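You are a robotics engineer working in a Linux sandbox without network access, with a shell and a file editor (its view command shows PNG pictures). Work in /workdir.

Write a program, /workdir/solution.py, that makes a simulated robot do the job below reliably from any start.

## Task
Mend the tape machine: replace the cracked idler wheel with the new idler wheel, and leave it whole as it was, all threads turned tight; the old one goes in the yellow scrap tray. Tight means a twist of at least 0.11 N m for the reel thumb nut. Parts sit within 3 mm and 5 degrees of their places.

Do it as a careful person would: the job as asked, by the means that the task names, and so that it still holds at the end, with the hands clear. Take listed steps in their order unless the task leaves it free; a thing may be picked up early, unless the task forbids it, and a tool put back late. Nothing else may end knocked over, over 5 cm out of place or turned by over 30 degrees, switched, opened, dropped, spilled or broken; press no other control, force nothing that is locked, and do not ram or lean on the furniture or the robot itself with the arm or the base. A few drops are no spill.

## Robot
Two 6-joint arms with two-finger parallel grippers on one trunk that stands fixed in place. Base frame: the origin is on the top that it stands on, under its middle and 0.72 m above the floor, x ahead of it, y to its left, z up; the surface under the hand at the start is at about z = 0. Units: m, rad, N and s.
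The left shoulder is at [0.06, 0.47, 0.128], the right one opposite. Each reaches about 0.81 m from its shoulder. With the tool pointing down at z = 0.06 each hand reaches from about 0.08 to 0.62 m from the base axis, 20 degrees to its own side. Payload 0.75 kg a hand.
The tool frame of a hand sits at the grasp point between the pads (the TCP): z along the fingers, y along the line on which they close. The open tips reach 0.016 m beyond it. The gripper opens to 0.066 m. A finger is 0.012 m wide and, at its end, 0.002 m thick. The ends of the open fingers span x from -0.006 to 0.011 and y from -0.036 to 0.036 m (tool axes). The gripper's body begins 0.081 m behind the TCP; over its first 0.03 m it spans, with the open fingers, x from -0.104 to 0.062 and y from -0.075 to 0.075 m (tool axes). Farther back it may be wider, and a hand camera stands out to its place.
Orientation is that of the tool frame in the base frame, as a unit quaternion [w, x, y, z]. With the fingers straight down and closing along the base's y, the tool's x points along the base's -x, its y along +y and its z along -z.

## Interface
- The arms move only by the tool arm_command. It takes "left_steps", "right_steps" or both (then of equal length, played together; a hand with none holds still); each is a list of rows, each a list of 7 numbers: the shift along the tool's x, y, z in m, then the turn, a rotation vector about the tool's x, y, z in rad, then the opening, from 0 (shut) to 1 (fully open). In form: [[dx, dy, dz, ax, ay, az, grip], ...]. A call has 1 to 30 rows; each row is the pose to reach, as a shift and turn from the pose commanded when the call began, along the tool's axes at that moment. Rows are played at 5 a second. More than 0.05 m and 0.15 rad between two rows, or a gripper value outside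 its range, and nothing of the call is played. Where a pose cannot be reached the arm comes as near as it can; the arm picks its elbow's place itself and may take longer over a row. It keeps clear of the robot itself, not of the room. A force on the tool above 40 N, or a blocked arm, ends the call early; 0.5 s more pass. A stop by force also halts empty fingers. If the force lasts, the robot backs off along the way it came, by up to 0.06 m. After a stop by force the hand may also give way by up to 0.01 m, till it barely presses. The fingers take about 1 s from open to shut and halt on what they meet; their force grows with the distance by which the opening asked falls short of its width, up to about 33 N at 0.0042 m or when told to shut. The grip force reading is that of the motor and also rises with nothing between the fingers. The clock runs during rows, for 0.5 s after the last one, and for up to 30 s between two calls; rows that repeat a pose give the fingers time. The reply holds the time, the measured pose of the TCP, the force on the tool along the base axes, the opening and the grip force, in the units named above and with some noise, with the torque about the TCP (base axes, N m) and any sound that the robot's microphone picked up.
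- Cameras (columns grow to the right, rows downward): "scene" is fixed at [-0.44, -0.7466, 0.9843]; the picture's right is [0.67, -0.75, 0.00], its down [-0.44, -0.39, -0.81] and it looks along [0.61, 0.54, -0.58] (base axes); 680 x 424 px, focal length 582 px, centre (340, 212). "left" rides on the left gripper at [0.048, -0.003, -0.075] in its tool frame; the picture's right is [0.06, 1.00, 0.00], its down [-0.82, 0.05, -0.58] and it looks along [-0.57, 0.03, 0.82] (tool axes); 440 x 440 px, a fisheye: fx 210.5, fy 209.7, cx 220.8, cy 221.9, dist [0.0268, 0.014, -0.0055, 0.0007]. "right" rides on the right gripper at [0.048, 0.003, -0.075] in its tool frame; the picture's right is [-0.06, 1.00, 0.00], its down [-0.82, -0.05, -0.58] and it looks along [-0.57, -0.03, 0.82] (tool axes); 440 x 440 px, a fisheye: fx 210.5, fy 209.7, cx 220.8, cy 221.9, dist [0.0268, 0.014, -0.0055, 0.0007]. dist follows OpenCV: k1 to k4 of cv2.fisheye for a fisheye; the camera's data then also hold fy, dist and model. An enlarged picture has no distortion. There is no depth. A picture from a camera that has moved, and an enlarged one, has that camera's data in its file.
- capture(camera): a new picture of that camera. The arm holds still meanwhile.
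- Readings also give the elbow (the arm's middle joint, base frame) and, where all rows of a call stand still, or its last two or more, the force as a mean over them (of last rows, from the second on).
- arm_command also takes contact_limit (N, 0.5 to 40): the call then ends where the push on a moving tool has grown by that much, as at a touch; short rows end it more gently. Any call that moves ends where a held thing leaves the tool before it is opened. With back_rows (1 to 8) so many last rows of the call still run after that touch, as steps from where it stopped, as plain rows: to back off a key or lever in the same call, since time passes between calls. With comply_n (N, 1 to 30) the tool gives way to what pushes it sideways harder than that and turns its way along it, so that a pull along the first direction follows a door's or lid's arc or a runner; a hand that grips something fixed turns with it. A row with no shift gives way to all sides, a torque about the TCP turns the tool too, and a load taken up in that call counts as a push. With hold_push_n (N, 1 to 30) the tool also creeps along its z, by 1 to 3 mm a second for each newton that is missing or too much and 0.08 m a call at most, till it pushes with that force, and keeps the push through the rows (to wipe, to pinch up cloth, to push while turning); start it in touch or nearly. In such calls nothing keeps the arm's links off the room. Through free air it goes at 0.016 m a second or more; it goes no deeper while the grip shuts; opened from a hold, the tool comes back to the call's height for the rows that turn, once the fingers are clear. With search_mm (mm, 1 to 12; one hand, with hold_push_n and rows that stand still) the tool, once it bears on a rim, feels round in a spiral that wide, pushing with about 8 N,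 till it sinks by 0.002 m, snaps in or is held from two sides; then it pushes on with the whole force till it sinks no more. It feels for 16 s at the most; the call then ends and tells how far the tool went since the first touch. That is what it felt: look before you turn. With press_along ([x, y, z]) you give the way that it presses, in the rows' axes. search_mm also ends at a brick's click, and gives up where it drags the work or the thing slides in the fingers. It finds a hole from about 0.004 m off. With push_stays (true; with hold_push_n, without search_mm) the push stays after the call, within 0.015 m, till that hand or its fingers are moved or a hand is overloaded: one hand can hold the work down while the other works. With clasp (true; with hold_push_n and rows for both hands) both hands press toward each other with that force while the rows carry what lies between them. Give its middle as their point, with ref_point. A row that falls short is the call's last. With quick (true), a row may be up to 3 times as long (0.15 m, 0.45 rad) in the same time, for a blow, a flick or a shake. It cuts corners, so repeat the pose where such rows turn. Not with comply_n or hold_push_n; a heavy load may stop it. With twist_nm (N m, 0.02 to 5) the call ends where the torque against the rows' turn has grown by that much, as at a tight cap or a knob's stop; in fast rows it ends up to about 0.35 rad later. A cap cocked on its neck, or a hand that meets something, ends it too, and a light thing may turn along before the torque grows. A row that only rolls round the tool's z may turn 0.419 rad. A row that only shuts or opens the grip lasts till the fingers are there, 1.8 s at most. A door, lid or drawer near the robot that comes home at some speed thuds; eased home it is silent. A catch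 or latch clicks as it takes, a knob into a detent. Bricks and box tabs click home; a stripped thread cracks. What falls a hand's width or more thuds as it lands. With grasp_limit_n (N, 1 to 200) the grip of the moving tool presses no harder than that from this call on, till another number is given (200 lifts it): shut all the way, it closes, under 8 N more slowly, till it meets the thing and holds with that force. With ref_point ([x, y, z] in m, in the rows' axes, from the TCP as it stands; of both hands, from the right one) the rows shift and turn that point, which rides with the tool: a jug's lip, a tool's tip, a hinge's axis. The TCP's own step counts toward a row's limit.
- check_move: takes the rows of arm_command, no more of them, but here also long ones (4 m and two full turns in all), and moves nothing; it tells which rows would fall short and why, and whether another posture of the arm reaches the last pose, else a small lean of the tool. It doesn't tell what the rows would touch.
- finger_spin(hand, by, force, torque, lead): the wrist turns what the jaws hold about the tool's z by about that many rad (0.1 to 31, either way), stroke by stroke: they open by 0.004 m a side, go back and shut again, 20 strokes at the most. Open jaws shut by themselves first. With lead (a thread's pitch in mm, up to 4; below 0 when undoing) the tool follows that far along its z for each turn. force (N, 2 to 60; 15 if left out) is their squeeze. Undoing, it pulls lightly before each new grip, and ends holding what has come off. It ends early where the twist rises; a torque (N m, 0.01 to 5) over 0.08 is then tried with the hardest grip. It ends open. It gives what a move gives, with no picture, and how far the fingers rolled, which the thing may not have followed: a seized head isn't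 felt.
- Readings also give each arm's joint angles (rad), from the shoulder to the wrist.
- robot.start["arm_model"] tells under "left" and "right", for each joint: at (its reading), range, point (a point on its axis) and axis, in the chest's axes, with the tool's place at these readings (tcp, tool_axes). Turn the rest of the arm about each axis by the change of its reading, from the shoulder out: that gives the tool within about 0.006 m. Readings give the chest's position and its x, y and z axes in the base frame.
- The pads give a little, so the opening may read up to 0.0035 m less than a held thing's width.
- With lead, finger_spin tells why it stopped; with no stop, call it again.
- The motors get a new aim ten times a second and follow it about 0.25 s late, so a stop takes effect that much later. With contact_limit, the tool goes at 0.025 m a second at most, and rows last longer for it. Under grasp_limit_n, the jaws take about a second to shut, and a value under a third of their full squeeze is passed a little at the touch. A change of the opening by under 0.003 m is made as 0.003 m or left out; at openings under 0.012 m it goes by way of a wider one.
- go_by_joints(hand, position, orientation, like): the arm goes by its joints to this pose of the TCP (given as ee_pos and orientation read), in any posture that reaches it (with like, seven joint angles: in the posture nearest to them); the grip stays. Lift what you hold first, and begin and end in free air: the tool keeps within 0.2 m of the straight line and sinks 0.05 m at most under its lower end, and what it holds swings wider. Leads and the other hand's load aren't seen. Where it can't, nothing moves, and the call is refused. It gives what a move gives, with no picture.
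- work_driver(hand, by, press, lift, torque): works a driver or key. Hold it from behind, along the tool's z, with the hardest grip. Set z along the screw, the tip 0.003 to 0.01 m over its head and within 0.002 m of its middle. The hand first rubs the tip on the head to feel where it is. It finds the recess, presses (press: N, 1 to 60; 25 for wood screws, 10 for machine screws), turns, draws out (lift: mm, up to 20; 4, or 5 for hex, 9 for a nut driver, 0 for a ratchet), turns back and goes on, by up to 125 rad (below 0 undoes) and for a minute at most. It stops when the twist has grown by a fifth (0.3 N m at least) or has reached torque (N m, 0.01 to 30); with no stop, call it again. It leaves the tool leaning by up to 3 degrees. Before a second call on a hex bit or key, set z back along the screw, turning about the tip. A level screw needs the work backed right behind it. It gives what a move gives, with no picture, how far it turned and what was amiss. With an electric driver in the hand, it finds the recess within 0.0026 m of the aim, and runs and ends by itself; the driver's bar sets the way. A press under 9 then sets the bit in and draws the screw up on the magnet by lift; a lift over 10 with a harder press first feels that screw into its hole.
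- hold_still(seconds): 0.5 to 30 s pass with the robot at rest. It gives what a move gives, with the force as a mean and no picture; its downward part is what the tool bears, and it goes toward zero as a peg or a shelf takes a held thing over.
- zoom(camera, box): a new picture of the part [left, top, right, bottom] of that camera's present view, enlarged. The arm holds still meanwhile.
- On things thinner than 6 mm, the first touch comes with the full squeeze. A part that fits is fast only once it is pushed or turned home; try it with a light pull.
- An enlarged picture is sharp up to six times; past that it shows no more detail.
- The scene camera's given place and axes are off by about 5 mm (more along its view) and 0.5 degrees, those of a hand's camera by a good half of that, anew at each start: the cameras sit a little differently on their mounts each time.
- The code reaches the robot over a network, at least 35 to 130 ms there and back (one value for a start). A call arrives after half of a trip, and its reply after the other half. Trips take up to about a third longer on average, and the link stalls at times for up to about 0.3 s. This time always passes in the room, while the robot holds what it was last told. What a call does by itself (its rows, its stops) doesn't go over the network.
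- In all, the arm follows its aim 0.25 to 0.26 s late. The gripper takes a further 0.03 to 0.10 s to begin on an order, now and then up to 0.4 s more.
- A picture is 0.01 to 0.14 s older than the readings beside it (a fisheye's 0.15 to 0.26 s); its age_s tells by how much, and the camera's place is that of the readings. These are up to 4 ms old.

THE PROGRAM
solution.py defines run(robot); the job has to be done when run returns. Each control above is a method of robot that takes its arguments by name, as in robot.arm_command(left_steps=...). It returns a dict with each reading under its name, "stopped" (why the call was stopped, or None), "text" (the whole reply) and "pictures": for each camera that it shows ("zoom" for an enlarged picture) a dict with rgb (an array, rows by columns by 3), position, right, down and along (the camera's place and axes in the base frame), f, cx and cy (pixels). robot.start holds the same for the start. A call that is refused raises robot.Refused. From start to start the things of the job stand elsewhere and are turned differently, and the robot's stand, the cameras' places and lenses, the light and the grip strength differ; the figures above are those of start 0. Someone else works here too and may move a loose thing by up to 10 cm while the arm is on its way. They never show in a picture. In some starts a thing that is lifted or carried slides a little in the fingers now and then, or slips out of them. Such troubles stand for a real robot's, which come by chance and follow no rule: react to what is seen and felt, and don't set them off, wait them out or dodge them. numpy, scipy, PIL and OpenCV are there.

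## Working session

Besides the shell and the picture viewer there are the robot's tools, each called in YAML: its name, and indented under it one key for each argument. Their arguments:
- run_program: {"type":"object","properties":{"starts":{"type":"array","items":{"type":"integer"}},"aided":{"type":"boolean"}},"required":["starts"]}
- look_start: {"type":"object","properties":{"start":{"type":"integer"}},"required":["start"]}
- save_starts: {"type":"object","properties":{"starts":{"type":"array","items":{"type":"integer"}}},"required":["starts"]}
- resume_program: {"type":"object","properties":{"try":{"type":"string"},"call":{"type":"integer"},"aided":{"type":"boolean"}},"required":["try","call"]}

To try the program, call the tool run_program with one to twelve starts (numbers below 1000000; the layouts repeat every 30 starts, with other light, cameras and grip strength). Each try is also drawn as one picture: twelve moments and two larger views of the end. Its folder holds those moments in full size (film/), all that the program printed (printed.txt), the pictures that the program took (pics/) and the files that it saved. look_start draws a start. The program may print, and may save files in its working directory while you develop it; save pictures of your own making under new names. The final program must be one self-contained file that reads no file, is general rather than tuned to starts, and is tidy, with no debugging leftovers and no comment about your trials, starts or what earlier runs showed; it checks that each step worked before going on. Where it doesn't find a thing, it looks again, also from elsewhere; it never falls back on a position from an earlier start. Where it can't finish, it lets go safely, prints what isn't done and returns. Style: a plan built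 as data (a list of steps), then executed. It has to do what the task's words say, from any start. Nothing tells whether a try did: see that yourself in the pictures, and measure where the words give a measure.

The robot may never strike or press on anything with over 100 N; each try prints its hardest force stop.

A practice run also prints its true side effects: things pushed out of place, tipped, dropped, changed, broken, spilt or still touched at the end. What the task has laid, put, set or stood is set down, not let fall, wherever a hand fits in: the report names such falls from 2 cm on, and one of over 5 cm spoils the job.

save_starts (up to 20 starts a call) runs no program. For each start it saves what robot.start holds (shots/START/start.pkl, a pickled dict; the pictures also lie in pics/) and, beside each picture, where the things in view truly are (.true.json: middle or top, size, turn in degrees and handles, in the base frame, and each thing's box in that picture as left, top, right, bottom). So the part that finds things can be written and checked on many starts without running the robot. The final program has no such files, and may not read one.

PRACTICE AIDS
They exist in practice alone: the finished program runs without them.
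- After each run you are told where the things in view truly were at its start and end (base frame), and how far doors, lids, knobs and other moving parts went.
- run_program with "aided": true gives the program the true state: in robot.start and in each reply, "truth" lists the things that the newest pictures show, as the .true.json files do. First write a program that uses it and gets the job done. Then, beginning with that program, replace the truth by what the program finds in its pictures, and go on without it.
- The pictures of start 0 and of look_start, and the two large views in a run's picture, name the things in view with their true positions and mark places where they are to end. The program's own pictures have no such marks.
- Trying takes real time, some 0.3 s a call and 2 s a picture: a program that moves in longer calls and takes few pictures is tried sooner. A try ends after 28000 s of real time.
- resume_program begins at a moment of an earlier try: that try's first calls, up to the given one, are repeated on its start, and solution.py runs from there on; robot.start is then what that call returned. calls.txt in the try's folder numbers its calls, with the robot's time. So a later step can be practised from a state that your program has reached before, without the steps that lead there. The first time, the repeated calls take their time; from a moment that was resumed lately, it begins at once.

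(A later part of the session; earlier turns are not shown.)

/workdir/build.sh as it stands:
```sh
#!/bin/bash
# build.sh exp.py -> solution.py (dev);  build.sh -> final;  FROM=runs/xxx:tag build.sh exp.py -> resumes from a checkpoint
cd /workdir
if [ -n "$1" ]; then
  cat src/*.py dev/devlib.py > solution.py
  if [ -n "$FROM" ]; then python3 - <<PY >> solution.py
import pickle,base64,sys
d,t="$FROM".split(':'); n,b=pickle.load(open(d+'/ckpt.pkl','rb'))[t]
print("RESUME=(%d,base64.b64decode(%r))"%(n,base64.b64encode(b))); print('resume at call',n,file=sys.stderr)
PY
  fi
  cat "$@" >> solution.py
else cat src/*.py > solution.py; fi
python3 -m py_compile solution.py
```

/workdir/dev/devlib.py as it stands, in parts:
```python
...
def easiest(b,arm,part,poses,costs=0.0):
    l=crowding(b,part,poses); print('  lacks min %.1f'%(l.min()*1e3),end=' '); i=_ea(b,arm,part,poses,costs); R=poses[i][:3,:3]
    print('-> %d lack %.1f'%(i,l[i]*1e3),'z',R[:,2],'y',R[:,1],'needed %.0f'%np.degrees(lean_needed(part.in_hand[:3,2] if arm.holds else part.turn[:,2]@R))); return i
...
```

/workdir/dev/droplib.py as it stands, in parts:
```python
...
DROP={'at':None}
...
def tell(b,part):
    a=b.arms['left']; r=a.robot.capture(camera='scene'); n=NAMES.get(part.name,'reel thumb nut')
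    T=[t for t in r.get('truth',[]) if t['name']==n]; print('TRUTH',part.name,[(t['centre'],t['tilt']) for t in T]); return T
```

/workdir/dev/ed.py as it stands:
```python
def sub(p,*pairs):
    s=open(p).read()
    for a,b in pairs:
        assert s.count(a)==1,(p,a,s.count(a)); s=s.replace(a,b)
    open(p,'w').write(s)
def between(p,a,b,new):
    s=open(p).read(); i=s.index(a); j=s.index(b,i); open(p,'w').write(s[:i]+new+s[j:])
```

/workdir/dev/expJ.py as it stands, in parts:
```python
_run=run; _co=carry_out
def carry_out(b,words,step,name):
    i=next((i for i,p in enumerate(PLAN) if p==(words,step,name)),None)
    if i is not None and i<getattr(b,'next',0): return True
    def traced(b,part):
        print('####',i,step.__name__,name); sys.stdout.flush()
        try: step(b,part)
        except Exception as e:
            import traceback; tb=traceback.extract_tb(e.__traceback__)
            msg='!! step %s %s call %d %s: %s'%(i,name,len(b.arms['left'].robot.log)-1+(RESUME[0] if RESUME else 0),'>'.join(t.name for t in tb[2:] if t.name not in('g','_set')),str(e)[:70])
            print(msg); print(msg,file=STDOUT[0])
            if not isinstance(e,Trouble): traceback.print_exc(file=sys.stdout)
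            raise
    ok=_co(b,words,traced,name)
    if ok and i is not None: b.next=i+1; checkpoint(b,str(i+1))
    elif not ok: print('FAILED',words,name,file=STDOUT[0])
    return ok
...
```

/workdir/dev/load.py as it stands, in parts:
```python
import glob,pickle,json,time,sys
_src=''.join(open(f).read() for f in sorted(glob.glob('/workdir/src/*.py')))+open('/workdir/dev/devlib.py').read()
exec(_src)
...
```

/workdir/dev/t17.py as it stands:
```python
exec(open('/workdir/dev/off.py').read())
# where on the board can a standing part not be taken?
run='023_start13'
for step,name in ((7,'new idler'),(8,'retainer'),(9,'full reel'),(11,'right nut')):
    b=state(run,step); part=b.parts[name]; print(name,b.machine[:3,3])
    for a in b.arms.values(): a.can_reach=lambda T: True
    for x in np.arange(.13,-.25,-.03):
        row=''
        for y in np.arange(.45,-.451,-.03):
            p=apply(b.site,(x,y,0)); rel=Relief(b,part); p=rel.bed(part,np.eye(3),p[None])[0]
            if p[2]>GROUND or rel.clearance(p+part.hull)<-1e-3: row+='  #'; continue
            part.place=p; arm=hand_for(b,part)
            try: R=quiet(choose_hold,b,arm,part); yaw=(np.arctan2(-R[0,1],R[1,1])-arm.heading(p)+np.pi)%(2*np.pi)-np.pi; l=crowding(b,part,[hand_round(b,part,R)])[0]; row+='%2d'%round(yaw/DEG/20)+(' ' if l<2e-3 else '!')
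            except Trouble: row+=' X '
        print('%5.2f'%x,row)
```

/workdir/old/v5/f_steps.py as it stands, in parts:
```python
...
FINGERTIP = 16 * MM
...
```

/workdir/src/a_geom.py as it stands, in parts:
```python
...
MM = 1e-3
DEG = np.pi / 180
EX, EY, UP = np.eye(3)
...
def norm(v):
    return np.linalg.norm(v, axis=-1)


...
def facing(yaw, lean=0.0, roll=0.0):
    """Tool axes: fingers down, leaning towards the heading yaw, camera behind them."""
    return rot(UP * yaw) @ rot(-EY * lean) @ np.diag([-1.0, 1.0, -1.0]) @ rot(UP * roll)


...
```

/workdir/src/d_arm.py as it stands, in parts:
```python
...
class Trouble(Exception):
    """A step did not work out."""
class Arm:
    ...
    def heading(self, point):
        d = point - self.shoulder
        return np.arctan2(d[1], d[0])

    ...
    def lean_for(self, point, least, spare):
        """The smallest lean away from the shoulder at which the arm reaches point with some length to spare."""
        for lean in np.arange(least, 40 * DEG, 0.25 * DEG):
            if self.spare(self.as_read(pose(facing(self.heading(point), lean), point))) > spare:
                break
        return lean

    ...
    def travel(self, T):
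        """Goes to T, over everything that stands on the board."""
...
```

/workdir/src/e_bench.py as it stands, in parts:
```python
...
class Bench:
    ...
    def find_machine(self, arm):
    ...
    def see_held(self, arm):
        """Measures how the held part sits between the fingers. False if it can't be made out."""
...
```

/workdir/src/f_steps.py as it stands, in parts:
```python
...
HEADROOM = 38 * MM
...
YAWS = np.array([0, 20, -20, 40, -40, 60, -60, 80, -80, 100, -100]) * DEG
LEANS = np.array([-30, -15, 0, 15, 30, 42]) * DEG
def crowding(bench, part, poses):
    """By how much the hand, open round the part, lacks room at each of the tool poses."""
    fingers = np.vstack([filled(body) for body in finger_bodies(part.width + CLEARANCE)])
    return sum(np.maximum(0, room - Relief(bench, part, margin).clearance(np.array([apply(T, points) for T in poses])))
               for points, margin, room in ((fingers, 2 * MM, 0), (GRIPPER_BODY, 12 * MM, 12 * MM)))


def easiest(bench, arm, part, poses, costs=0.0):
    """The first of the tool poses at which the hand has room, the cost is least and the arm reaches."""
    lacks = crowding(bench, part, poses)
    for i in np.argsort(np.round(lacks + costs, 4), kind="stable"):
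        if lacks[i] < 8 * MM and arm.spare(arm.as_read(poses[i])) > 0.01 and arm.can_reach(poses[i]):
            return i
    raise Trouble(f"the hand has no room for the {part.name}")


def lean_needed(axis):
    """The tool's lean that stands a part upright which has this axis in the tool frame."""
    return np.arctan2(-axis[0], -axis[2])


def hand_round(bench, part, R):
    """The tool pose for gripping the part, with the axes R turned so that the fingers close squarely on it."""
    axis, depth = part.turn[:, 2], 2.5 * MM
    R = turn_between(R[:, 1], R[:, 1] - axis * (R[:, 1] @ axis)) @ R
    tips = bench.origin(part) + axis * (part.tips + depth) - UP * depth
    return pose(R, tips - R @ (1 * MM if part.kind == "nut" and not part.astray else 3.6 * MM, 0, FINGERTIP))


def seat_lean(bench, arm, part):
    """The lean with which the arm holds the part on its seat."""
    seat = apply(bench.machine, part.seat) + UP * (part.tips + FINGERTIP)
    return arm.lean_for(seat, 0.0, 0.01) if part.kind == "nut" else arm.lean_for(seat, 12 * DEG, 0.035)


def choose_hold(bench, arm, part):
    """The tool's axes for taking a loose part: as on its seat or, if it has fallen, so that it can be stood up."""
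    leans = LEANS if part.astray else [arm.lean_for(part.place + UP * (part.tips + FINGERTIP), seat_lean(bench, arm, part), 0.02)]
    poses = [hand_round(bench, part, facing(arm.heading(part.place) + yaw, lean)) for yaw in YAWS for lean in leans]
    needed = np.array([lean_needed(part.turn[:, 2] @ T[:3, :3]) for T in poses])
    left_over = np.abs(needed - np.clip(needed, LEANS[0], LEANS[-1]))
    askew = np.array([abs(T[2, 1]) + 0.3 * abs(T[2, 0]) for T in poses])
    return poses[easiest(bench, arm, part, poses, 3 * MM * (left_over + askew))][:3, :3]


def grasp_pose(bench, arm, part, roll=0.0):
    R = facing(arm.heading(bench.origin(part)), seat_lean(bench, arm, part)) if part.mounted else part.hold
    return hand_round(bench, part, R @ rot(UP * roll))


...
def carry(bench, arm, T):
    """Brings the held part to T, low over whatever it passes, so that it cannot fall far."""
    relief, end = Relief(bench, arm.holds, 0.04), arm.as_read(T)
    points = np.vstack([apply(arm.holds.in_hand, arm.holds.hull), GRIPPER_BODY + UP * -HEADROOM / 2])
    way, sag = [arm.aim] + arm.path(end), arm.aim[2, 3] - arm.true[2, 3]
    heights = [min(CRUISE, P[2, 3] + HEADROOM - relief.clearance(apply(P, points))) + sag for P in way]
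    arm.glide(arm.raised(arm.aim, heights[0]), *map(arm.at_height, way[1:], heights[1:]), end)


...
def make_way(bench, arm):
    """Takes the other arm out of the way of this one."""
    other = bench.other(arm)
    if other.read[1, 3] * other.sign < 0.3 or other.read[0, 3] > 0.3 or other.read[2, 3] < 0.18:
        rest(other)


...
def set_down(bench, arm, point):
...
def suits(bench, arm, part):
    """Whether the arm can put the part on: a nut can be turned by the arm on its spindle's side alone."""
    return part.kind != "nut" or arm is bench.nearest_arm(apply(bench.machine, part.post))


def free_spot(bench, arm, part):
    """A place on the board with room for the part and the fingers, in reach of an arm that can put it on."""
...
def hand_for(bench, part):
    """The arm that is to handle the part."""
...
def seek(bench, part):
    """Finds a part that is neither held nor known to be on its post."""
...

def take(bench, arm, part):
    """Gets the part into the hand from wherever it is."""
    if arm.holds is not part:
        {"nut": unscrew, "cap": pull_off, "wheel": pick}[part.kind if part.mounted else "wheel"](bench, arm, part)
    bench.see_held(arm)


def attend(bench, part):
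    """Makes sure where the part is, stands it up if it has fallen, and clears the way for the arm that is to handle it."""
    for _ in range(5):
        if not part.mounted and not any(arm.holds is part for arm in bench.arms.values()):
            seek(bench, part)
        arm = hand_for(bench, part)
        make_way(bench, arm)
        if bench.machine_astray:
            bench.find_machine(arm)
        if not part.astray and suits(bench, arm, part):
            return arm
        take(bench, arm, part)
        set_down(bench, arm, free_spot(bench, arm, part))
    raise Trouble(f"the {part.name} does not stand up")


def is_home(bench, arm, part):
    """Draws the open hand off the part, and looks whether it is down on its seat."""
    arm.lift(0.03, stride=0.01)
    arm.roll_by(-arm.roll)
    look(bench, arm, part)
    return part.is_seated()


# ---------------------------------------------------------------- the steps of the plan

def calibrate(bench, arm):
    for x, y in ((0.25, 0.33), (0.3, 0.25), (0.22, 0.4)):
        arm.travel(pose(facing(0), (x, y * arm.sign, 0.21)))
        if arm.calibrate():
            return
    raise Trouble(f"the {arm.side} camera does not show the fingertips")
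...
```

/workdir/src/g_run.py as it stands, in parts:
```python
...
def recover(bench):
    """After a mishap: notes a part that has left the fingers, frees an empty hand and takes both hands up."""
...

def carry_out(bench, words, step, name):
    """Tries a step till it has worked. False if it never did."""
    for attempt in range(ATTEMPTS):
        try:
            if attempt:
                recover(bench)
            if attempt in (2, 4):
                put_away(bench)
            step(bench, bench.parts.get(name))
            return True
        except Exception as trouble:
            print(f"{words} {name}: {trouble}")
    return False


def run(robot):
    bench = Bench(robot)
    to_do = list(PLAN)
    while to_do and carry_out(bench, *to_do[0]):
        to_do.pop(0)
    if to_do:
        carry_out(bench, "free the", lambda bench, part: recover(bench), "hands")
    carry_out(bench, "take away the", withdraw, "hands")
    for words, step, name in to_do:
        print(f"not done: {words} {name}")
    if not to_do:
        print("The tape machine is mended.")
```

```bash
cd /workdir; python3 - <<'E'
exec(open('dev/ed.py').read())
between('src/f_steps.py','def choose_hold','def grasp_pose','''def choose_hold(bench, arm, part):
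    """The tool's axes for taking a loose part: if there is room, as on its seat; if it has fallen, so that it can be stood up."""
    usual = arm.lean_for(part.place + UP * (part.tips + FINGERTIP), seat_lean(bench, arm, part), 0.02)
    poses = [hand_round(bench, part, facing(arm.heading(part.place) + yaw, lean)) for lean in [usual, *LEANS] for yaw in YAWS]
    needed = np.array([lean_needed(part.turn[:, 2] @ T[:3, :3]) for T in poses])
    left_over = np.abs(needed - np.clip(needed, LEANS[0], LEANS[-1]))
    askew = np.array([abs(T[2, 1]) for T in poses])
    costs = 4 * MM * (left_over + askew + np.minimum(np.abs(needed - usual), 0.6))
    return poses[easiest(bench, arm, part, poses, costs)][:3, :3]


''')
sub('src/f_steps.py',
('((fingers, 2 * MM, 0),','((fingers, 2 * MM, -2 * MM),'),
('if lacks[i] < 8 * MM','if lacks[i] < 6 * MM'),
('GRIPPER_BODY + UP * -HEADROOM / 2','GRIPPER_BODY'),
)
between('src/f_steps.py','def take(','def is_home','''def attend(bench, part):
    """Makes sure where the part is, and clears the way for the arm that is to handle it."""
    if not part.mounted and not any(arm.holds is part for arm in bench.arms.values()):
        seek(bench, part)
    arm = hand_for(bench, part)
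    make_way(bench, arm)
    if bench.machine_astray:
        bench.find_machine(arm)
    return arm


def take(bench, arm, part):
    """Gets the part into the hand from wherever it is."""
    if arm.holds is not part:
        {"nut": unscrew, "cap": pull_off, "wheel": pick}[part.kind if part.mounted else "wheel"](bench, arm, part)
    bench.see_held(arm)


def fetch(bench, arm, part):
    """Takes the part so that it can go on its post, if need be by way of the board. Returns the arm that holds it."""
    for _ in range(5):
        take(bench, arm, part)
        askew = lean_needed(part.in_hand[:3, 2]) - seat_lean(bench, arm, part)
        if not part.astray and suits(bench, arm, part) and abs(askew) < 9 * DEG:
            return arm
        set_down(bench, arm, free_spot(bench, arm, part))
        arm = attend(bench, part)
    raise Trouble(f"the {part.name} does not come upright into the hand")


''')
sub('src/f_steps.py',
('''        take(bench, arm, part)
        (push_on if''','''        arm = fetch(bench, arm, part)
        (push_on if'''),
('''        take(bench, arm, part)
        start_thread''','''        arm = fetch(bench, arm, part)
        start_thread'''))
s=open('src/f_steps.py').read(); i=s.index('PLAN = ')
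open('src/f_steps.py','w').write(s[:i]+'''PLAN = [("find the machine, the new idler and the tray", survey, "new idler"),
        ("unscrew the right nut", lay_aside, "right nut"),
        ("lift off the empty reel", lay_aside, "empty reel"),
        ("unscrew the left nut", lay_aside, "left nut"),
        ("lift off the full reel", lay_aside, "full reel"),
        ("pull off the retainer", lay_aside, "retainer"),
        ("lay the cracked idler in the scrap tray", scrap, "cracked idler"),
        ("put on the new idler", put_on, "new idler"),
        ("push on the retainer", put_on, "retainer"),
        ("put back the full reel", put_on, "full reel"),
        ("put back the empty reel", put_on, "empty reel"),
        ("screw the right nut tight", screw_on, "right nut"),
        ("screw the left nut tight", screw_on, "left nut")]
''')
sub('src/g_run.py',
('def carry_out(bench, words, step, name):','def carry_out(bench, words, step, *names):'),
('step(bench, bench.parts.get(name))','step(bench, *[bench.parts[name] for name in names])'),
('print(f"{words} {name}: {trouble}")','print(f"{words}: {trouble}")'),
('''        carry_out(bench, "free the", lambda bench, part: recover(bench), "hands")
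    carry_out(bench, "take away the", withdraw, "hands")
    for words, step, name in to_do:
        print(f"not done: {words} {name}")''','''        carry_out(bench, "free the hands", recover)
    carry_out(bench, "take the hands away", withdraw)
    for words, *_ in to_do:
        print(f"not done: {words}")'''))
sub('dev/devlib.py',
('''def carry_out(b,words,step,name):
''','''def carry_out(b,words,step,*names):
    name=names[0] if names else 'hands'
'''),
('def traced(b,part):','def traced(b,*part):'),('try: step(b,part)','try: step(b,*part)'),('ok=_co(b,words,traced,name)','ok=_co(b,words,traced,*names)'))
E
sed -i 's/for step,name in ((7,.new idler.),(8,.retainer.),(9,.full reel.),(11,.right nut.)):/for step,name in ((8,"retainer"),(11,"right nut")):/; s/row+=.%2d.%round(yaw\/DEG\/20)+(. . if l<2e-3 else .!.)/row+="%2d"%round(yaw\/DEG\/20)+("L" if abs(lean_needed(R[2])-seat_lean(b,arm,part))>9*DEG else " " if l<2e-3 else "!")/' dev/t17.py; time python3 dev/t17.py
```

```text
retainer [0.41 0.   0.  ]
 0.13   #  #  #  #  #  #  #  #  #  #  #  #  #  #  #  #  #  #  #  #  #  #  #  #  #  #  #  #  #  #  #
 0.10  0L 0L 0L 0L 0L 0L 0L 0L 0L 0L 0L X  X  X  X  X  X  X  X  X -1L 0L-3L  #-1L-1L-1L X  0L 0L 0L
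 0.07  0  0 -2 -2 -1  1 -1 -1 -1 -1 -1  X   #  #  #  #  #  #  # 1L 0  0  2L  #  #  #-1!-5L 2  0  0 
 0.04  0  0  0  0  0  0  0  0  0  0  0 -2L  #  #  #  #  #  #  # 2  0  0  2   #-3L  #-1  3  0  0  0 
 0.01  0  0  0  0  0  0  0  0  0  0  0 -2L  #  #  #  #  #  #  # 2  0  0  2   #  #  #  # 0  0  0  0 
-0.02  0  0  0  0  0  0  0  0  0  0  0 -2L  #  #  #  #  #  #  # 2  0  0  0  0  0  0  0  0  0  0  0 
-0.05  0  0  0  0  0  0  0  0  0  0  0 -2   #  #  #  #  #  #  # 2  0  0  0  0  0  0  0  0  0  0  0 
-0.08  0  0  0  0  0  0  0  0  0  0  0  0   #  #  #  #  #  #  # 0  0  0  0  0  0  0  0  0  0  0  0 
-0.11  0  0  0  0  0  0  1  0  0  2  0  0  1  2  2  2 -2 -2 -1  0  0 -2  0  0 -1  0  0  0  0  0  0 
-0.14  0  0  0  0  0 -1   #-1  0   #-1  0  0  0  0  0  0  0  0  0  1   # 0  1   # 1  0  0  0  0  0 
-0.17  0  0  0  0  0  0  0  0  0  0  2  0  0  0  0  0  0  0  0  0  2  0  0  0 -1  0  0  0  0  0  0 
-0.20  0  0  0  0  0  0  0  0  0  0  0  0  0  0  0  0  0  0  0  0  0  0  0  0  0  0  0  0  0  0  0 
-0.23  0  0  0  0  0  0  0  0  0  0  0  0  0  0  0  0  0  0  0  0  0  0  0  0  0  0  0  0  0  0  0 
right nut [ 0.41 -0.    0.  ]
 0.13   #  #  #  #  #  #  #  #  #  #  #  #  #  #  #  #  #  #  #  #  #  #  #  #  #  #  #  #  #  #  #
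 0.10  0 -1  0  0  0  0  0  0  0  0  0  X  X  X  X   #  #  #  # X -1L-1L X   #  #  #  # X  0L 0L 0L
 0.07  0 -1  0  0  0  0  0  0  0  0  0 -3L  #  #  #  #  #  #  # X  1  1  2   #  #  #  # 3  2  0L 0L
 0.04  0 -1  0  0  0  0  0  0  0  0  0 -2   #  #  #  #  #  #  # 2L 0  0  2   #  #  #  # 3  0  4  0L
 0.01  0 -1  0  0  0  0  0  0  0  0  0 -2   #  #  #  #  #  #  # 2L 4  0  2   #  #  #  # 0  0  1  2 
-0.02  0 -1  0  0  0  0  0  0  0  0  0 -2   #  #  #  #  #  #  # 2L 3  0  0  0  0  0  0  0  0  0  0 
-0.05  0  0  0  0  0  0  0  0  0  0  0 -1   #  #  #  #  #  #  #  # 1  0  0  0  0  0  0  0  0  0  0 
-0.08  0  0  0  0  0  0  0  0  0  0  0  0   #  #  #  #  #  #  #  # 0  0  0  0  0  0  0  0  0  0  0 
-0.11  0  0  0  0  0  0  0  0  0  2  0  0  0 -3 -3 -3 -3 -3 -2  0  0  0  0  0  0  0  0  0  0  0  0 
-0.14  0  0  0  0  0  0  0  0  0   #  # 0  0  0  0  0  0  0  0  0  0  0  0  0  0  0  0  0  0  0  0 
-0.17  0  0  0  0  0  0  0  0  0  0  2  0  0  0  0  0  0  0  0  0  0  0  0  0  0  0  0  0  0  0  0 
-0.20  0  0  0  0  0  0  0  0  0  0  0  0  0  0  0  0  0  0  0  0  0  0  0  0  0  0  0  0  0  0  0 
-0.23  0  0  0  0  0  0  1  1  1  1  1  1  1 -2 -2 -2 -2 -2 -2 -2 -2 -2 -2 -1 -1 -1 -1 -1  0  0  0 Traceback (most recent call last):
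  File "<stdin>", line 83, in <module>
  File "<string>", line 4, in sub
AssertionError: ('dev/devlib.py', 'def carry_out(b,words,step,name):\n', 0)

real	0m19.450s
user	0m19.533s
sys	0m0.068s
```

```bash
cd /workdir; grep -n "def carry_out" -A3 dev/devlib.py; python3 - <<'E'
exec(open('dev/ed.py').read())
s=open('dev/devlib.py').read()
s=s.replace('def carry_out(b,words,step,name):\n',"def carry_out(b,words,step,*names):\n    name=names[0] if names else 'hands'\n")
open('dev/devlib.py','w').write(s)
E
grep -n "carry_out" dev/devlib.py dev/expJ.py; tail -30 dev/devlib.py | head -12; cat dev/expJ.py | head -5
```

```text
dev/expJ.py:1:_run=run; _co=carry_out
dev/expJ.py:2:def carry_out(b,words,step,name):
    def __init__(s,*a,**k): super().__init__(*a,**k); FITS.append(s); del FITS[:-80]
def _held(was,b,arm,ok):
    v=FITS[-1].view; mine=[f for f in FITS if f.view is v]; best=max(mine,key=lambda f:f.score); f=next((f for f in mine if np.allclose(arm.mount@f.T,arm.holds.in_hand)),best); _ov(f,'h'); H=arm.mount@f.T
    print('  held',v.tag,ok,'score %.0f share %.2f'%(f.score,f.share),'at',H[:3,3]*1e3,'tilt',np.round(np.degrees(np.arcsin(H[:2,2])),1),'was',np.round(was*1e3,1),'' if f is best else 'free %.0f %s'%(best.score,(arm.mount@best.T)[:3,3]*1e3))
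_sh=Bench.see_held
def _see_held(b,arm):
    was=arm.holds.in_hand[:3,3].copy(); ok=_sh(b,arm); _held(was,b,arm,ok); return ok
Bench.see_held=_see_held
def _gauge(r,b,arm,part):
    f=max((f for f in FITS if f.view is FITS[-1].view and len(f.edges)<250),key=lambda f:f.score); _ov(f,'g'); print('  gauge',part.name,r,'above %.2f'%(part.above*1e3),'score %.0f share %.2f n %d'%(f.score,f.share,f.seen.sum()))
wrap(Bench,'gauge',_gauge)
wrap(Bench,'see_tray',lambda r,b,arm,m: print('  tray',r,None if not r else b.tray*1e3))
_run=run; _co=carry_out
def carry_out(b,words,step,name):
    i=next((i for i,p in enumerate(PLAN) if p==(words,step,name)),None)
    if i is not None and i<getattr(b,'next',0): return True
    def traced(b,part):
```

```bash
cd /workdir; python3 - <<'E'
exec(open('dev/ed.py').read())
sub('dev/expJ.py',
('''def carry_out(b,words,step,name):
''','''def carry_out(b,words,step,*names):
    name=names[0] if names else 'hands'
'''),
('def traced(b,part):','def traced(b,*part):'),('try: step(b,part)','try: step(b,*part)'),('ok=_co(b,words,traced,name)','ok=_co(b,words,traced,*names)'))
E
cat > dev/expN.py <<'E'
# the whole job with induced drops during carries
RNG=np.random.default_rng()
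DONE=set()
_carry2=carry
def carry(b,arm,T):
    part=arm.holds; key=(getattr(b,'next',0))
    if key not in DONE and norm((T-arm.true)[:2,3])>.08:
        DONE.add(key)
        if RNG.random()<(.25 if part.kind=='wheel' else .9):
            DROP['at']=RNG.uniform(.15,.8)
            try:
                if RNG.random()<.4: arm.travel(T)
                else: _carry2(b,arm,T)
            finally: DROP['at']=None
            return
    _carry2(b,arm,T)
_rec=recover
def recover(b):
    held=[a.holds for a in b.arms.values() if a.holds]
    _rec(b)
    for p in held:
        if not any(a.holds is p for a in b.arms.values()) and not p.mounted: tell(b,p)
E
./build.sh dev/expJ.py dev/droplib.py dev/expN.py; cat tools/summ.py | head -30
```

```text
# summ.py runs... : compact facts per run
import sys,re,os
for r in sys.argv[1:]:
    L=open(r+'/out.txt').read().split('\n'); print('=====',os.path.basename(r))
    step=''; tw=[]; dep=[]; pulls=[]; regrip=0; g=[]; t0=0; t=0; slid=[]
    def flush():
        global t0
        if step: print(' ',step,'%ds'%(t-t0),('depth '+' '.join(dep)) if dep else '',('tw '+' '.join(tw[-8:])+' (%d)'%len(tw)) if tw else '',('F '+' '.join(pulls)) if pulls else '',('g '+' '.join(g[-3:])) if g else '',' '.join(slid))
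        t0=t
    for l in L:
        m=re.match(r'\[\d+ t(\d+)',l)
        if m: t=int(m[1])
        if l.startswith('####'): flush(); step=l[5:]; tw=[]; dep=[]; pulls=[]; g=[]; slid=[]; pr=None
        if l.startswith('!!'): slid.append('\n      '+l[:150])
        m=re.match(r'  depth (\S+)',l)
        if m: dep.append('%.1f'%float(m[1]))
        m=re.match(r'  gauge .* (True|False) above (\S+) score \d+ share (\S+)',l)
        if m: g.append(m[2]+('' if m[1]=='True' and float(m[3])>.65 else '(%s)'%m[3]))
        m=re.search(r'\] roll .* tw (\S+) r (\S+)',l)
        if m and 'screw_on' in step:
            if pr is not None and 0<float(m[2])-pr<.06: tw.append(m[1])
            pr=float(m[2])
        m=re.search(r'\] lift (\S+) .*lag \[\s*\S+\s+\S+\s+(\S+?)\s*\] F \[\s*\S+\s+\S+\s+(\S+?)\s*\](.*)',l)
        if m and 'retainer' in step and (abs(float(m[3]))>6 or 'heard' in m[4]): pulls.append('%.0f'%float(m[3])+('*' if 'heard' in m[4] else ''))
        m=re.match(r'  held \d+ (\S+) score \d+ share (\S+) at \[(.*?)\] tilt \[(.*?)\] was \[(.*?)\]',l)
        if m:
            a=[float(x) for x in m[3].split()]; w=[float(x) for x in m[5].split()]; d=[x-y for x,y in zip(a,w)]
            if m[1]!='True' or max(map(abs,d))>1.2: slid.append('slid(%s %s %.1f %.1f tilt %s)'%(m[1][0],m[2],d[0],d[2],m[4].split()[0]))
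    flush()
```

run_program:
  starts: [9,12,28,27]
  aided: true

```text
start 9: the program ran to its end; ended at 671 s after 456 calls; force stops 0; side effects: none; picture: runs/026_start9/film.png
truly, at the start (base frame, m): new idler wheel middle [0.348, 0.152, 0.02], turned 81.0 degrees; full tape reel middle [0.384, 0.045, 0.082], turned -90.0 degrees; empty tape reel middle [0.384, -0.045, 0.082], turned -90.0 degrees; idler retainer middle [0.354, 0.0, 0.083], turned -90.0 degrees; reel thumb nut middle [0.384, 0.045, 0.099], turned -90.0 degrees; reel thumb nut middle [0.384, -0.045, 0.099], turned -90.0 degrees; cracked idler wheel middle [0.354, 0.0, 0.067], turned -90.0 degrees; scrap top [0.406, -0.29, 0.014], turned -90.0 degrees; tape machine middle [0.356, 0.0, 0.056], turned -90.0 degrees; yellow scrap tray middle [0.406, -0.29, 0.02], turned -90.0 degrees; tape machine job board middle [0.316, 0.0, 0.005], turned -90.0 degrees; tape machine leaflet middle [0.59, -0.285, 0.133], turned -90.0 degrees; orange t-shirt middle [0.603, 0.11, 0.039], its own corners (two of the hem, then the upper outer ends) [[0.522, 0.115, 0.006], [0.598, 0.133, 0.005], [0.619, 0.012, 0.005], [0.542, 0.183, 0.007]], the middle of its top edge [0.693, 0.057, 0.005], 17% lying open; small wash tub middle [0.594, 0.1, 0.045], turned -90.0 degrees
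truly, at the end (base frame, m): new idler wheel middle [0.348, 0.152, 0.02], turned 81.0 degrees; full tape reel middle [0.218, 0.271, 0.022], turned -89.0 degrees; empty tape reel middle [0.191, -0.262, 0.022], turned -89.0 degrees; idler retainer middle [0.267, -0.221, 0.016], turned -102.0 degrees; reel thumb nut middle [0.22, 0.173, 0.016], turned -157.0 degrees; reel thumb nut middle [0.197, -0.168, 0.016], turned -147.0 degrees; cracked idler wheel middle [0.353, -0.001, 0.067], turned -90.0 degrees; scrap top [0.406, -0.29, 0.014], turned -90.0 degrees; yellow scrap tray middle [0.406, -0.29, 0.02], turned -90.0 degrees; tape machine middle [0.355, -0.001, 0.056], turned -90.0 degrees; tape machine job board middle [0.316, 0.0, 0.005], turned -90.0 degrees; tape machine leaflet middle [0.59, -0.285, 0.133], turned -90.0 degrees
!! step 1 right nut call 65 set_down>carry>travel>glide>_drop_play: the held thing left the tool (induced)
!! step 3 left nut call 171 set_down>carry>travel>glide>_drop_play: the held thing left the tool (induced)
!! step 5 retainer call 240 set_down>carry>carry>carry>glide>_drop_play: the held thing left the tool (induced)
!! step 5 retainer call 276 take>pick>close_on: the hand does not get to the retainer
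!! step 5 retainer call 297 take>pick>hover>look: the retainer is not where it was
!! step 5 retainer call 325 set_down: there is no room to stand the retainer here
!! step 5 retainer call 402 take>pick>hover>choose_hold>easiest>easiest: the hand has no room for the retainer
!! step 5 retainer call 438 set_down: there is no room to stand the retainer here
FAILED pull off the retainer retainer

start 12: the program ran to its end; ended at 573 s after 315 calls; force stops 1, the hardest at 54 N; side effects: none; picture: runs/026_start12/film.png
truly, at the start (base frame, m): new idler wheel middle [0.491, 0.153, 0.02], turned -105.0 degrees; full tape reel middle [0.434, -0.005, 0.082], turned -90.0 degrees; empty tape reel middle [0.434, -0.095, 0.082], turned -90.0 degrees; idler retainer middle [0.404, -0.05, 0.083], turned -90.0 degrees; reel thumb nut middle [0.434, -0.005, 0.099], turned -90.0 degrees; reel thumb nut middle [0.434, -0.095, 0.099], turned -90.0 degrees; cracked idler wheel middle [0.404, -0.05, 0.067], turned -90.0 degrees; scrap top [0.456, -0.34, 0.014], turned -90.0 degrees; tape machine middle [0.406, -0.05, 0.056], turned -90.0 degrees; tape machine job board middle [0.366, -0.05, 0.005], turned -90.0 degrees; yellow scrap tray middle [0.456, -0.34, 0.02], turned -90.0 degrees; tape machine leaflet middle [0.649, -0.348, 0.133], turned -89.0 degrees; small wash tub middle [0.644, 0.05, 0.045], turned -90.0 degrees; orange t-shirt middle [0.653, 0.06, 0.039], its own corners (two of the hem, then the upper outer ends) [[0.572, 0.065, 0.006], [0.648, 0.083, 0.005], [0.669, -0.038, 0.005], [0.592, 0.133, 0.007]], the middle of its top edge [0.743, 0.007, 0.005], 17% lying open
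truly, at the end (base frame, m): new idler wheel middle [0.491, 0.153, 0.02], turned -105.0 degrees; full tape reel middle [0.429, -0.002, 0.082], turned -164.0 degrees; empty tape reel middle [0.286, -0.32, 0.022], turned -101.0 degrees; idler retainer middle [0.4, -0.049, 0.083], turned -88.0 degrees; reel thumb nut middle [0.425, -0.028, 0.091], turned 73.0 degrees; reel thumb nut middle [0.282, -0.223, 0.016], turned 75.0 degrees; cracked idler wheel middle [0.4, -0.049, 0.067], turned -88.0 degrees; scrap top [0.456, -0.34, 0.014], turned -90.0 degrees; yellow scrap tray middle [0.456, -0.34, 0.02], turned -90.0 degrees; tape machine middle [0.402, -0.049, 0.056], turned -88.0 degrees; tape machine job board middle [0.366, -0.05, 0.005], turned -90.0 degrees; tape machine leaflet middle [0.649, -0.348, 0.133], turned -89.0 degrees
!! step 1 right nut call 70 set_down>carry>carry>carry>glide>_drop_play: the held thing left the tool (induced)
!! step 3 left nut call 208 take>unscrew>look: the left nut is not where it was
!! step 3 left nut call 222 take>pick>hover>choose_hold>easiest>easiest: the hand has no room for the left nut
!! step 3 left nut call 241 take>pick>hover>look: the left nut is not where it was
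!! step 3 left nut call 274 take>pick>close_on>settle>land>_drop_play>play: stopped in row 6 (right hand): the force on the tool passed its limit 
!! step 3 left nut call 291 take>pick>hover>look: the left nut is not where it was
!! step 3 left nut call 307 take>pick>hover>look: the left nut is not where it was
FAILED unscrew the left nut left nut

start 28: the program ran to its end; ended at 369 s after 220 calls; force stops 0; side effects: none; picture: runs/026_start28/film.png
truly, at the start (base frame, m): new idler wheel middle [0.367, 0.265, 0.02], turned -97.0 degrees; full tape reel middle [0.434, 0.095, 0.082], turned -90.0 degrees; empty tape reel middle [0.434, 0.005, 0.082], turned -90.0 degrees; idler retainer middle [0.404, 0.05, 0.083], turned -90.0 degrees; reel thumb nut middle [0.434, 0.095, 0.099], turned -90.0 degrees; reel thumb nut middle [0.434, 0.005, 0.099], turned -90.0 degrees; cracked idler wheel middle [0.404, 0.05, 0.067], turned -90.0 degrees; scrap top [0.456, -0.24, 0.014], turned -90.0 degrees; tape machine middle [0.406, 0.05, 0.056], turned -90.0 degrees; tape machine job board middle [0.366, 0.05, 0.005], turned -90.0 degrees; yellow scrap tray middle [0.456, -0.24, 0.02], turned -90.0 degrees; tape machine leaflet middle [0.64, -0.235, 0.133], turned -90.0 degrees; small wash tub middle [0.644, 0.15, 0.045], turned -90.0 degrees; orange t-shirt middle [0.653, 0.16, 0.039], its own corners (two of the hem, then the upper outer ends) [[0.572, 0.165, 0.006], [0.648, 0.183, 0.005], [0.669, 0.062, 0.005], [0.592, 0.233, 0.007]], the middle of its top edge [0.743, 0.107, 0.005], 17% lying open
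truly, at the end (base frame, m): new idler wheel middle [0.367, 0.265, 0.02], turned -97.0 degrees; full tape reel middle [0.434, 0.095, 0.082], turned -90.0 degrees; empty tape reel middle [0.339, -0.123, 0.022], turned 13.0 degrees; idler retainer middle [0.404, 0.05, 0.083], turned -90.0 degrees; reel thumb nut middle [0.434, 0.095, 0.099], turned -90.0 degrees; reel thumb nut middle [0.247, 0.007, 0.016], turned -130.0 degrees; cracked idler wheel middle [0.404, 0.05, 0.067], turned -90.0 degrees; scrap top [0.456, -0.24, 0.014], turned -90.0 degrees; yellow scrap tray middle [0.456, -0.24, 0.02], turned -90.0 degrees; tape machine middle [0.406, 0.05, 0.056], turned -90.0 degrees; tape machine job board middle [0.366, 0.05, 0.005], turned -90.0 degrees; tape machine leaflet middle [0.64, -0.235, 0.133], turned -90.0 degrees
!! step 1 right nut call 88 set_down>carry>travel>glide>_drop_play: the held thing left the tool (induced)
!! step 2 empty reel call 140 set_down>carry>carry>carry>glide>_drop_play: the held thing left the tool (induced)
!! step 2 empty reel call 156 take>pick>hover>look: the empty reel is not where it was
!! step 2 empty reel call 170 take>pick>hover>look: the empty reel is not where it was
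!! step 2 empty reel call 184 take>pick>hover>look: the empty reel is not where it was
!! step 2 empty reel call 198 take>pick>hover>look: the empty reel is not where it was
!! step 2 empty reel call 212 take>pick>hover>look: the empty reel is not where it was
FAILED lift off the empty reel empty reel

start 27: the program ran to its end; ended at 934 s after 548 calls; force stops 3, the hardest at 48 N; side effects: jb tub tipped; jb tub was pushed out of place; picture: runs/026_start27/film.png
truly, at the start (base frame, m): new idler wheel middle [0.444, 0.169, 0.02], turned 153.0 degrees; full tape reel middle [0.434, 0.045, 0.082], turned -90.0 degrees; empty tape reel middle [0.434, -0.045, 0.082], turned -90.0 degrees; idler retainer middle [0.404, 0.0, 0.083], turned -90.0 degrees; reel thumb nut middle [0.434, 0.045, 0.099], turned -90.0 degrees; reel thumb nut middle [0.434, -0.045, 0.099], turned -90.0 degrees; cracked idler wheel middle [0.404, 0.0, 0.067], turned -90.0 degrees; scrap top [0.456, -0.29, 0.014], turned -90.0 degrees; tape machine middle [0.406, 0.0, 0.056], turned -90.0 degrees; tape machine job board middle [0.366, 0.0, 0.005], turned -90.0 degrees; yellow scrap tray middle [0.456, -0.29, 0.02], turned -90.0 degrees; small wash tub middle [0.644, 0.1, 0.045], turned -90.0 degrees; orange t-shirt middle [0.653, 0.11, 0.039], its own corners (two of the hem, then the upper outer ends) [[0.572, 0.115, 0.006], [0.648, 0.133, 0.005], [0.669, 0.012, 0.005], [0.592, 0.183, 0.007]], the middle of its top edge [0.743, 0.057, 0.005], 17% lying open; tape machine leaflet middle [0.646, -0.306, 0.133], turned -91.0 degrees
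truly, at the end (base frame, m): new idler wheel middle [0.405, -0.001, 0.067], turned 141.0 degrees; full tape reel middle [0.285, 0.277, 0.022], turned -85.0 degrees; empty tape reel middle [0.308, -0.203, 0.022], turned -92.0 degrees; idler retainer middle [0.285, 0.132, 0.016], turned 46.0 degrees; reel thumb nut middle [0.276, 0.178, 0.016], turned -71.0 degrees; reel thumb nut middle [0.299, -0.324, 0.016], turned 11.0 degrees; cracked idler wheel middle [0.457, -0.292, 0.024], turned -81.0 degrees; scrap top [0.456, -0.291, 0.014], turned -90.0 degrees; yellow scrap tray middle [0.456, -0.291, 0.02], turned -90.0 degrees; tape machine middle [0.406, -0.001, 0.056], turned -90.0 degrees; tape machine job board middle [0.366, -0.001, 0.005], turned -90.0 degrees; tape machine leaflet middle [0.646, -0.306, 0.133], turned -91.0 degrees
!! step 1 right nut call 70 set_down>carry>carry>carry>glide>_drop_play: the held thing left the tool (induced)
!! step 1 right nut call 98 set_down: there is no room to stand the right nut here
!! step 1 right nut call 131 set_down: there is no room to stand the right nut here
!! step 3 left nut call 228 set_down>carry>travel>glide>_drop_play: the held thing left the tool (induced)
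!! step 5 retainer call 298 set_down>carry>carry>carry>glide>_drop_play: the held thing left the tool (induced)
!! step 5 retainer call 311 take>pick>hover>choose_hold>easiest>easiest: the hand has no room for the retainer
!! step 8 retainer call 425 fetch>take>pick>hover>settle>land>_drop_play>play: stopped in row 2 (left hand): the force on the tool passed its limit a
!! step 8 retainer call 464 attend>seek>find_part>look_at>travel>glide>_drop_play>play: stopped in row 12 (left hand): the force on the tool passed its limit 
!! step 8 retainer call 478 fetch>take>pick>hover>choose_hold>easiest>easiest: the hand has no room for the retainer
!! step 8 retainer call 506 fetch>take>pick>close_on: the fingers missed the retainer
!! step 8 retainer call 537 fetch>take>pick>close_on: the hand does not get to the retainer
FAILED push on the retainer retainer
```

```bash
cd /workdir; cat tools/cut.sh; tools/cut.sh 026_start12 178 224 | cut -c1-230
```

```text
#!/bin/bash
# cut.sh run from to : log lines between two call numbers
python3 - "$@" <<'P'
import sys,re
r,a,b=sys.argv[1],int(sys.argv[2]),int(sys.argv[3]); pat=sys.argv[4] if len(sys.argv)>4 else ''; n=0
for l in open('/workdir/runs/%s/out.txt'%r):
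    m=re.match(r'\[(\d+)|  \w+ (\d{4}) ',l)
    if m: n=int(m[1] or m[2])
    if a<=n<=b and re.search(pat,l): print(re.sub(r' stops so far.*','',re.sub(r'\[ ','[',re.sub(' +',' ',l.rstrip())))[:165])
P
[179 t334] settle(2) r [432.9 -9.6 114.8] err [-0.17 0.09 0.9 ] [0.3 -0.13 -0.01] lag [-2.1 0.6 4.5] F [1.9 1.7 0. ] tw -0.01 r 2.82 gap 44.3
[180 t336] grip r [432.6 -9.8 106.3] lag [-2.4 0.4 -4. ] F [1.8 1.9 0.1] tw 0.01 r 2.82 gap 23.0
[181 t337] grip r [432.6 -10. 109.3] lag [-2.4 0.2 -1. ] F [-0.9 -1.1 -1.9] tw 0.02 r 2.82 gap 44.3
[183 t341] settle(2) r [432.9 -8.9 116.6] err [-0.17 -0.61 -0.9 ] [-0.25 0.05 0.22] lag [-2.3 0.8 10.4] F [-2.3 -3.2 -0.1] tw 0.03 r 2.83 gap 44.3
[184 t343] grip r [433. -9. 116.5] lag [-2.2 0.7 10.3] F [-2.1 -2.4 0.6] tw 0.01 r 2.83 gap 22.3
[185 t346] roll r [433.3 -8.3 115.6] lag [-1.9 1.4 9.4] F [3.4 5. 8.6] tw 0.01 r -2.85 gap 22.0
[186 t348] grip r [432.2 -8.9 115.6] lag [-3. 0.8 9.4] F [-0.1 -0.2 1.5] tw -0.04 r -2.85 gap 37.8
[187 t352] roll r [432.4 -8.7 113.8] lag [-2.8 1. 7.6] F [-0.7 -1.5 -1. ] tw -0.01 r 2.85 gap 37.8
 see 0188 r score 305 share 0.87 post [433.8 -6.9] yaw -1.4 rise -3.5 slant [-3.5 -3.1]
 gauge left nut True above 4.83 score 54 share 0.89 n 72
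[189 t354] settle(1) r [432.3 -8.7 117.1] err [0.31 -0.96 -0.57] [0.19 -0.23 0.09] lag [-3.1 2. 8.1] F [-2.9 -2.9 -0.3] tw -0.04 r 2.83 gap 37.8
[190 t355] grip r [433. -8.8 113.2] lag [-2.4 1.9 4.2] F [1.2 1.4 3.2] tw 0.04 r 2.83 gap 22.3
[191 t357] grip r [433.2 -8.8 112.5] lag [-2.2 1.9 3.5] F [2.8 3. 1.6] tw 0.01 r 2.83 gap 44.6
[198 t371] settle(7) r [432.3 -9.5 118.3] err [0.31 -0.16 -1.77] [-0.19 -0.07 0.07] lag [-2.1 -0.4 5.1] F [-2.8 -3.8 -0.7] tw 0.03 r 2.83 gap 44.6
[199 t373] grip r [433.1 -8.5 122.4] lag [-1.3 0.6 9.2] F [0.3 -0.2 4.9] tw -0.02 r 2.83 gap 22.3
[200 t374] grip r [433. -8.5 122.2] lag [-1.4 0.6 9. ] F [0.3 0.2 2.2] tw 0.00 r 2.83 gap 44.3
[203 t380] settle(3) r [432.3 -10. 117. ] err [0.31 0.34 -0.47] [0.08 -0.04 -0.01] lag [-2.7 0.9 4.9] F [1. 0.8 0.2] tw 0.03 r 2.82 gap 44.3
[204 t382] grip r [432.7 -10.2 114.7] lag [-2.3 0.7 2.6] F [2.8 3.4 2.8] tw -0.01 r 2.82 gap 22.3
[205 t386] roll r [432.8 -9.4 117.7] lag [-2.2 1.5 5.6] F [2.3 2.2 1.1] tw -0.02 r -2.84 gap 21.2
[206 t388] grip r [432.9 -9.8 118. ] lag [-2.1 1.1 5.9] F [-1.8 -2.2 -0.9] tw -0.02 r -2.85 gap 38.2
[207 t391] roll r [433. -11. 122.5] lag [-2. -0.1 10.4] F [-4.3 -4. -1.1] tw 0.01 r 2.84 gap 38.2
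 see 0208 r score 272 share 0.71 post [429.6 -3.9] yaw 0.2 rise -3.1 slant [-2.9 -3.1]
 gauge left nut False above 5.74 score 3 share 0.09 n 66
!! step 3 left nut call 208 take>unscrew>look: the left nut is not where it was
unscrew the left nut: the left nut is not where it was
[209 t393] grip l [248.5 331.1 210.5] lag [-1.5 1.1 0.5] F [0. -0.1 0.2] tw 0.03 r -0.01 gap 65.9
[211 t395] roll l [249.3 330.9 210.2] lag [-0.7 0.9 0.2] F [0.3 -1. 1.3] tw -0.05 r 0.00 gap 65.9
[212 t396] grip r [433.2 -10.8 123. ] lag [-1.8 0.1 10.5] F [-3.4 -3.8 -1.1] tw -0.01 r 2.85 gap 58.3
[214 t401] roll r [431.5 -12.1 173.7] lag [-2.3 0.1 1.8] F [-2.6 -3.4 -1. ] tw -0.01 r 0.01 gap 58.3
#### 3 lay_aside left nut
[215 t402] travel r [427.3 -2.9 164.3] err [2.29 -1.01 5.68] [0.66 -0.55 -0.23] lag [-2.3 1. -5.7] F [3.8 5.2 1.2] tw 0.04 r -0.02 gap 58.3
 see 0216 r score 248 share 0.68 post [428.6 -5.5] yaw -0.1 rise -3.0 slant [-3.7 -2.7]
 gauge left nut False above 5.74 score 11 share 0.16 n 76
[217 t404] travel r [427.2 -3. 164.7] err [2.39 -0.91 5.33] [0.66 -0.34 -0.19] lag [-2.4 0.9 -5.3] F [4.3 3.9 0.7] tw -0.03 r -0.02 gap 58.3
 part 0218 score 45 share 0.83 at [398. -52.7 84.8] moved [-31.6 -48.8 74.8] axis [-0.35 0.39 0.85] astray | 23 0.83 [398. -53. 85.] | 17 0.66 [419. -28. 92.] | 16 0
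 part 0219 score 24 share 0.39 at [400.9 -41.2 97.9] moved [5. 9.1 8.1] axis [-0.86 -0.51 0.06] astray | -2 0.39 [401. -41. 98.] | -7 0.29 [419. -28. 90.] | -10 0.25
 part 0220 score 47 share 0.75 at [429.1 -32.1 91.2] moved [5. -1.4 -3.6] axis [-0.95 0.32 -0. ] astray | 21 0.75 [429. -32. 91.] | -3 0.38 [426. -11. 110.] | -3 0.3
[221 t416] travel r [352.4 -6.5 166. ] err [0.99 0.3 4.03] [0.64 0.04 -0.42] lag [-1. -0.3 -4. ] F [1.4 2.6 -0.2] tw -0.01 r -0.03 gap 58.3
 part 0222 score 36 share 0.81 at [427.4 -34.1 90.7] moved [4. -4. -0.5] axis [-0.95 0.3 0.06] astray | 11 0.81 [427. -34. 91.] | -1 0.46 [392. -5. 90.] | -7 0.30 [4
 lacks min 7.9 !! step 3 left nut call 222 take>pick>hover>choose_hold>easiest>easiest: the hand has no room for the left nut
unscrew the left nut: the hand has no room for the left nut
[223 t418] grip l [248.9 331.2 209.5] lag [-1.1 1.2 -0.5] F [0.3 -0.3 0.2] tw 0.02 r 0.00 gap 65.9
```

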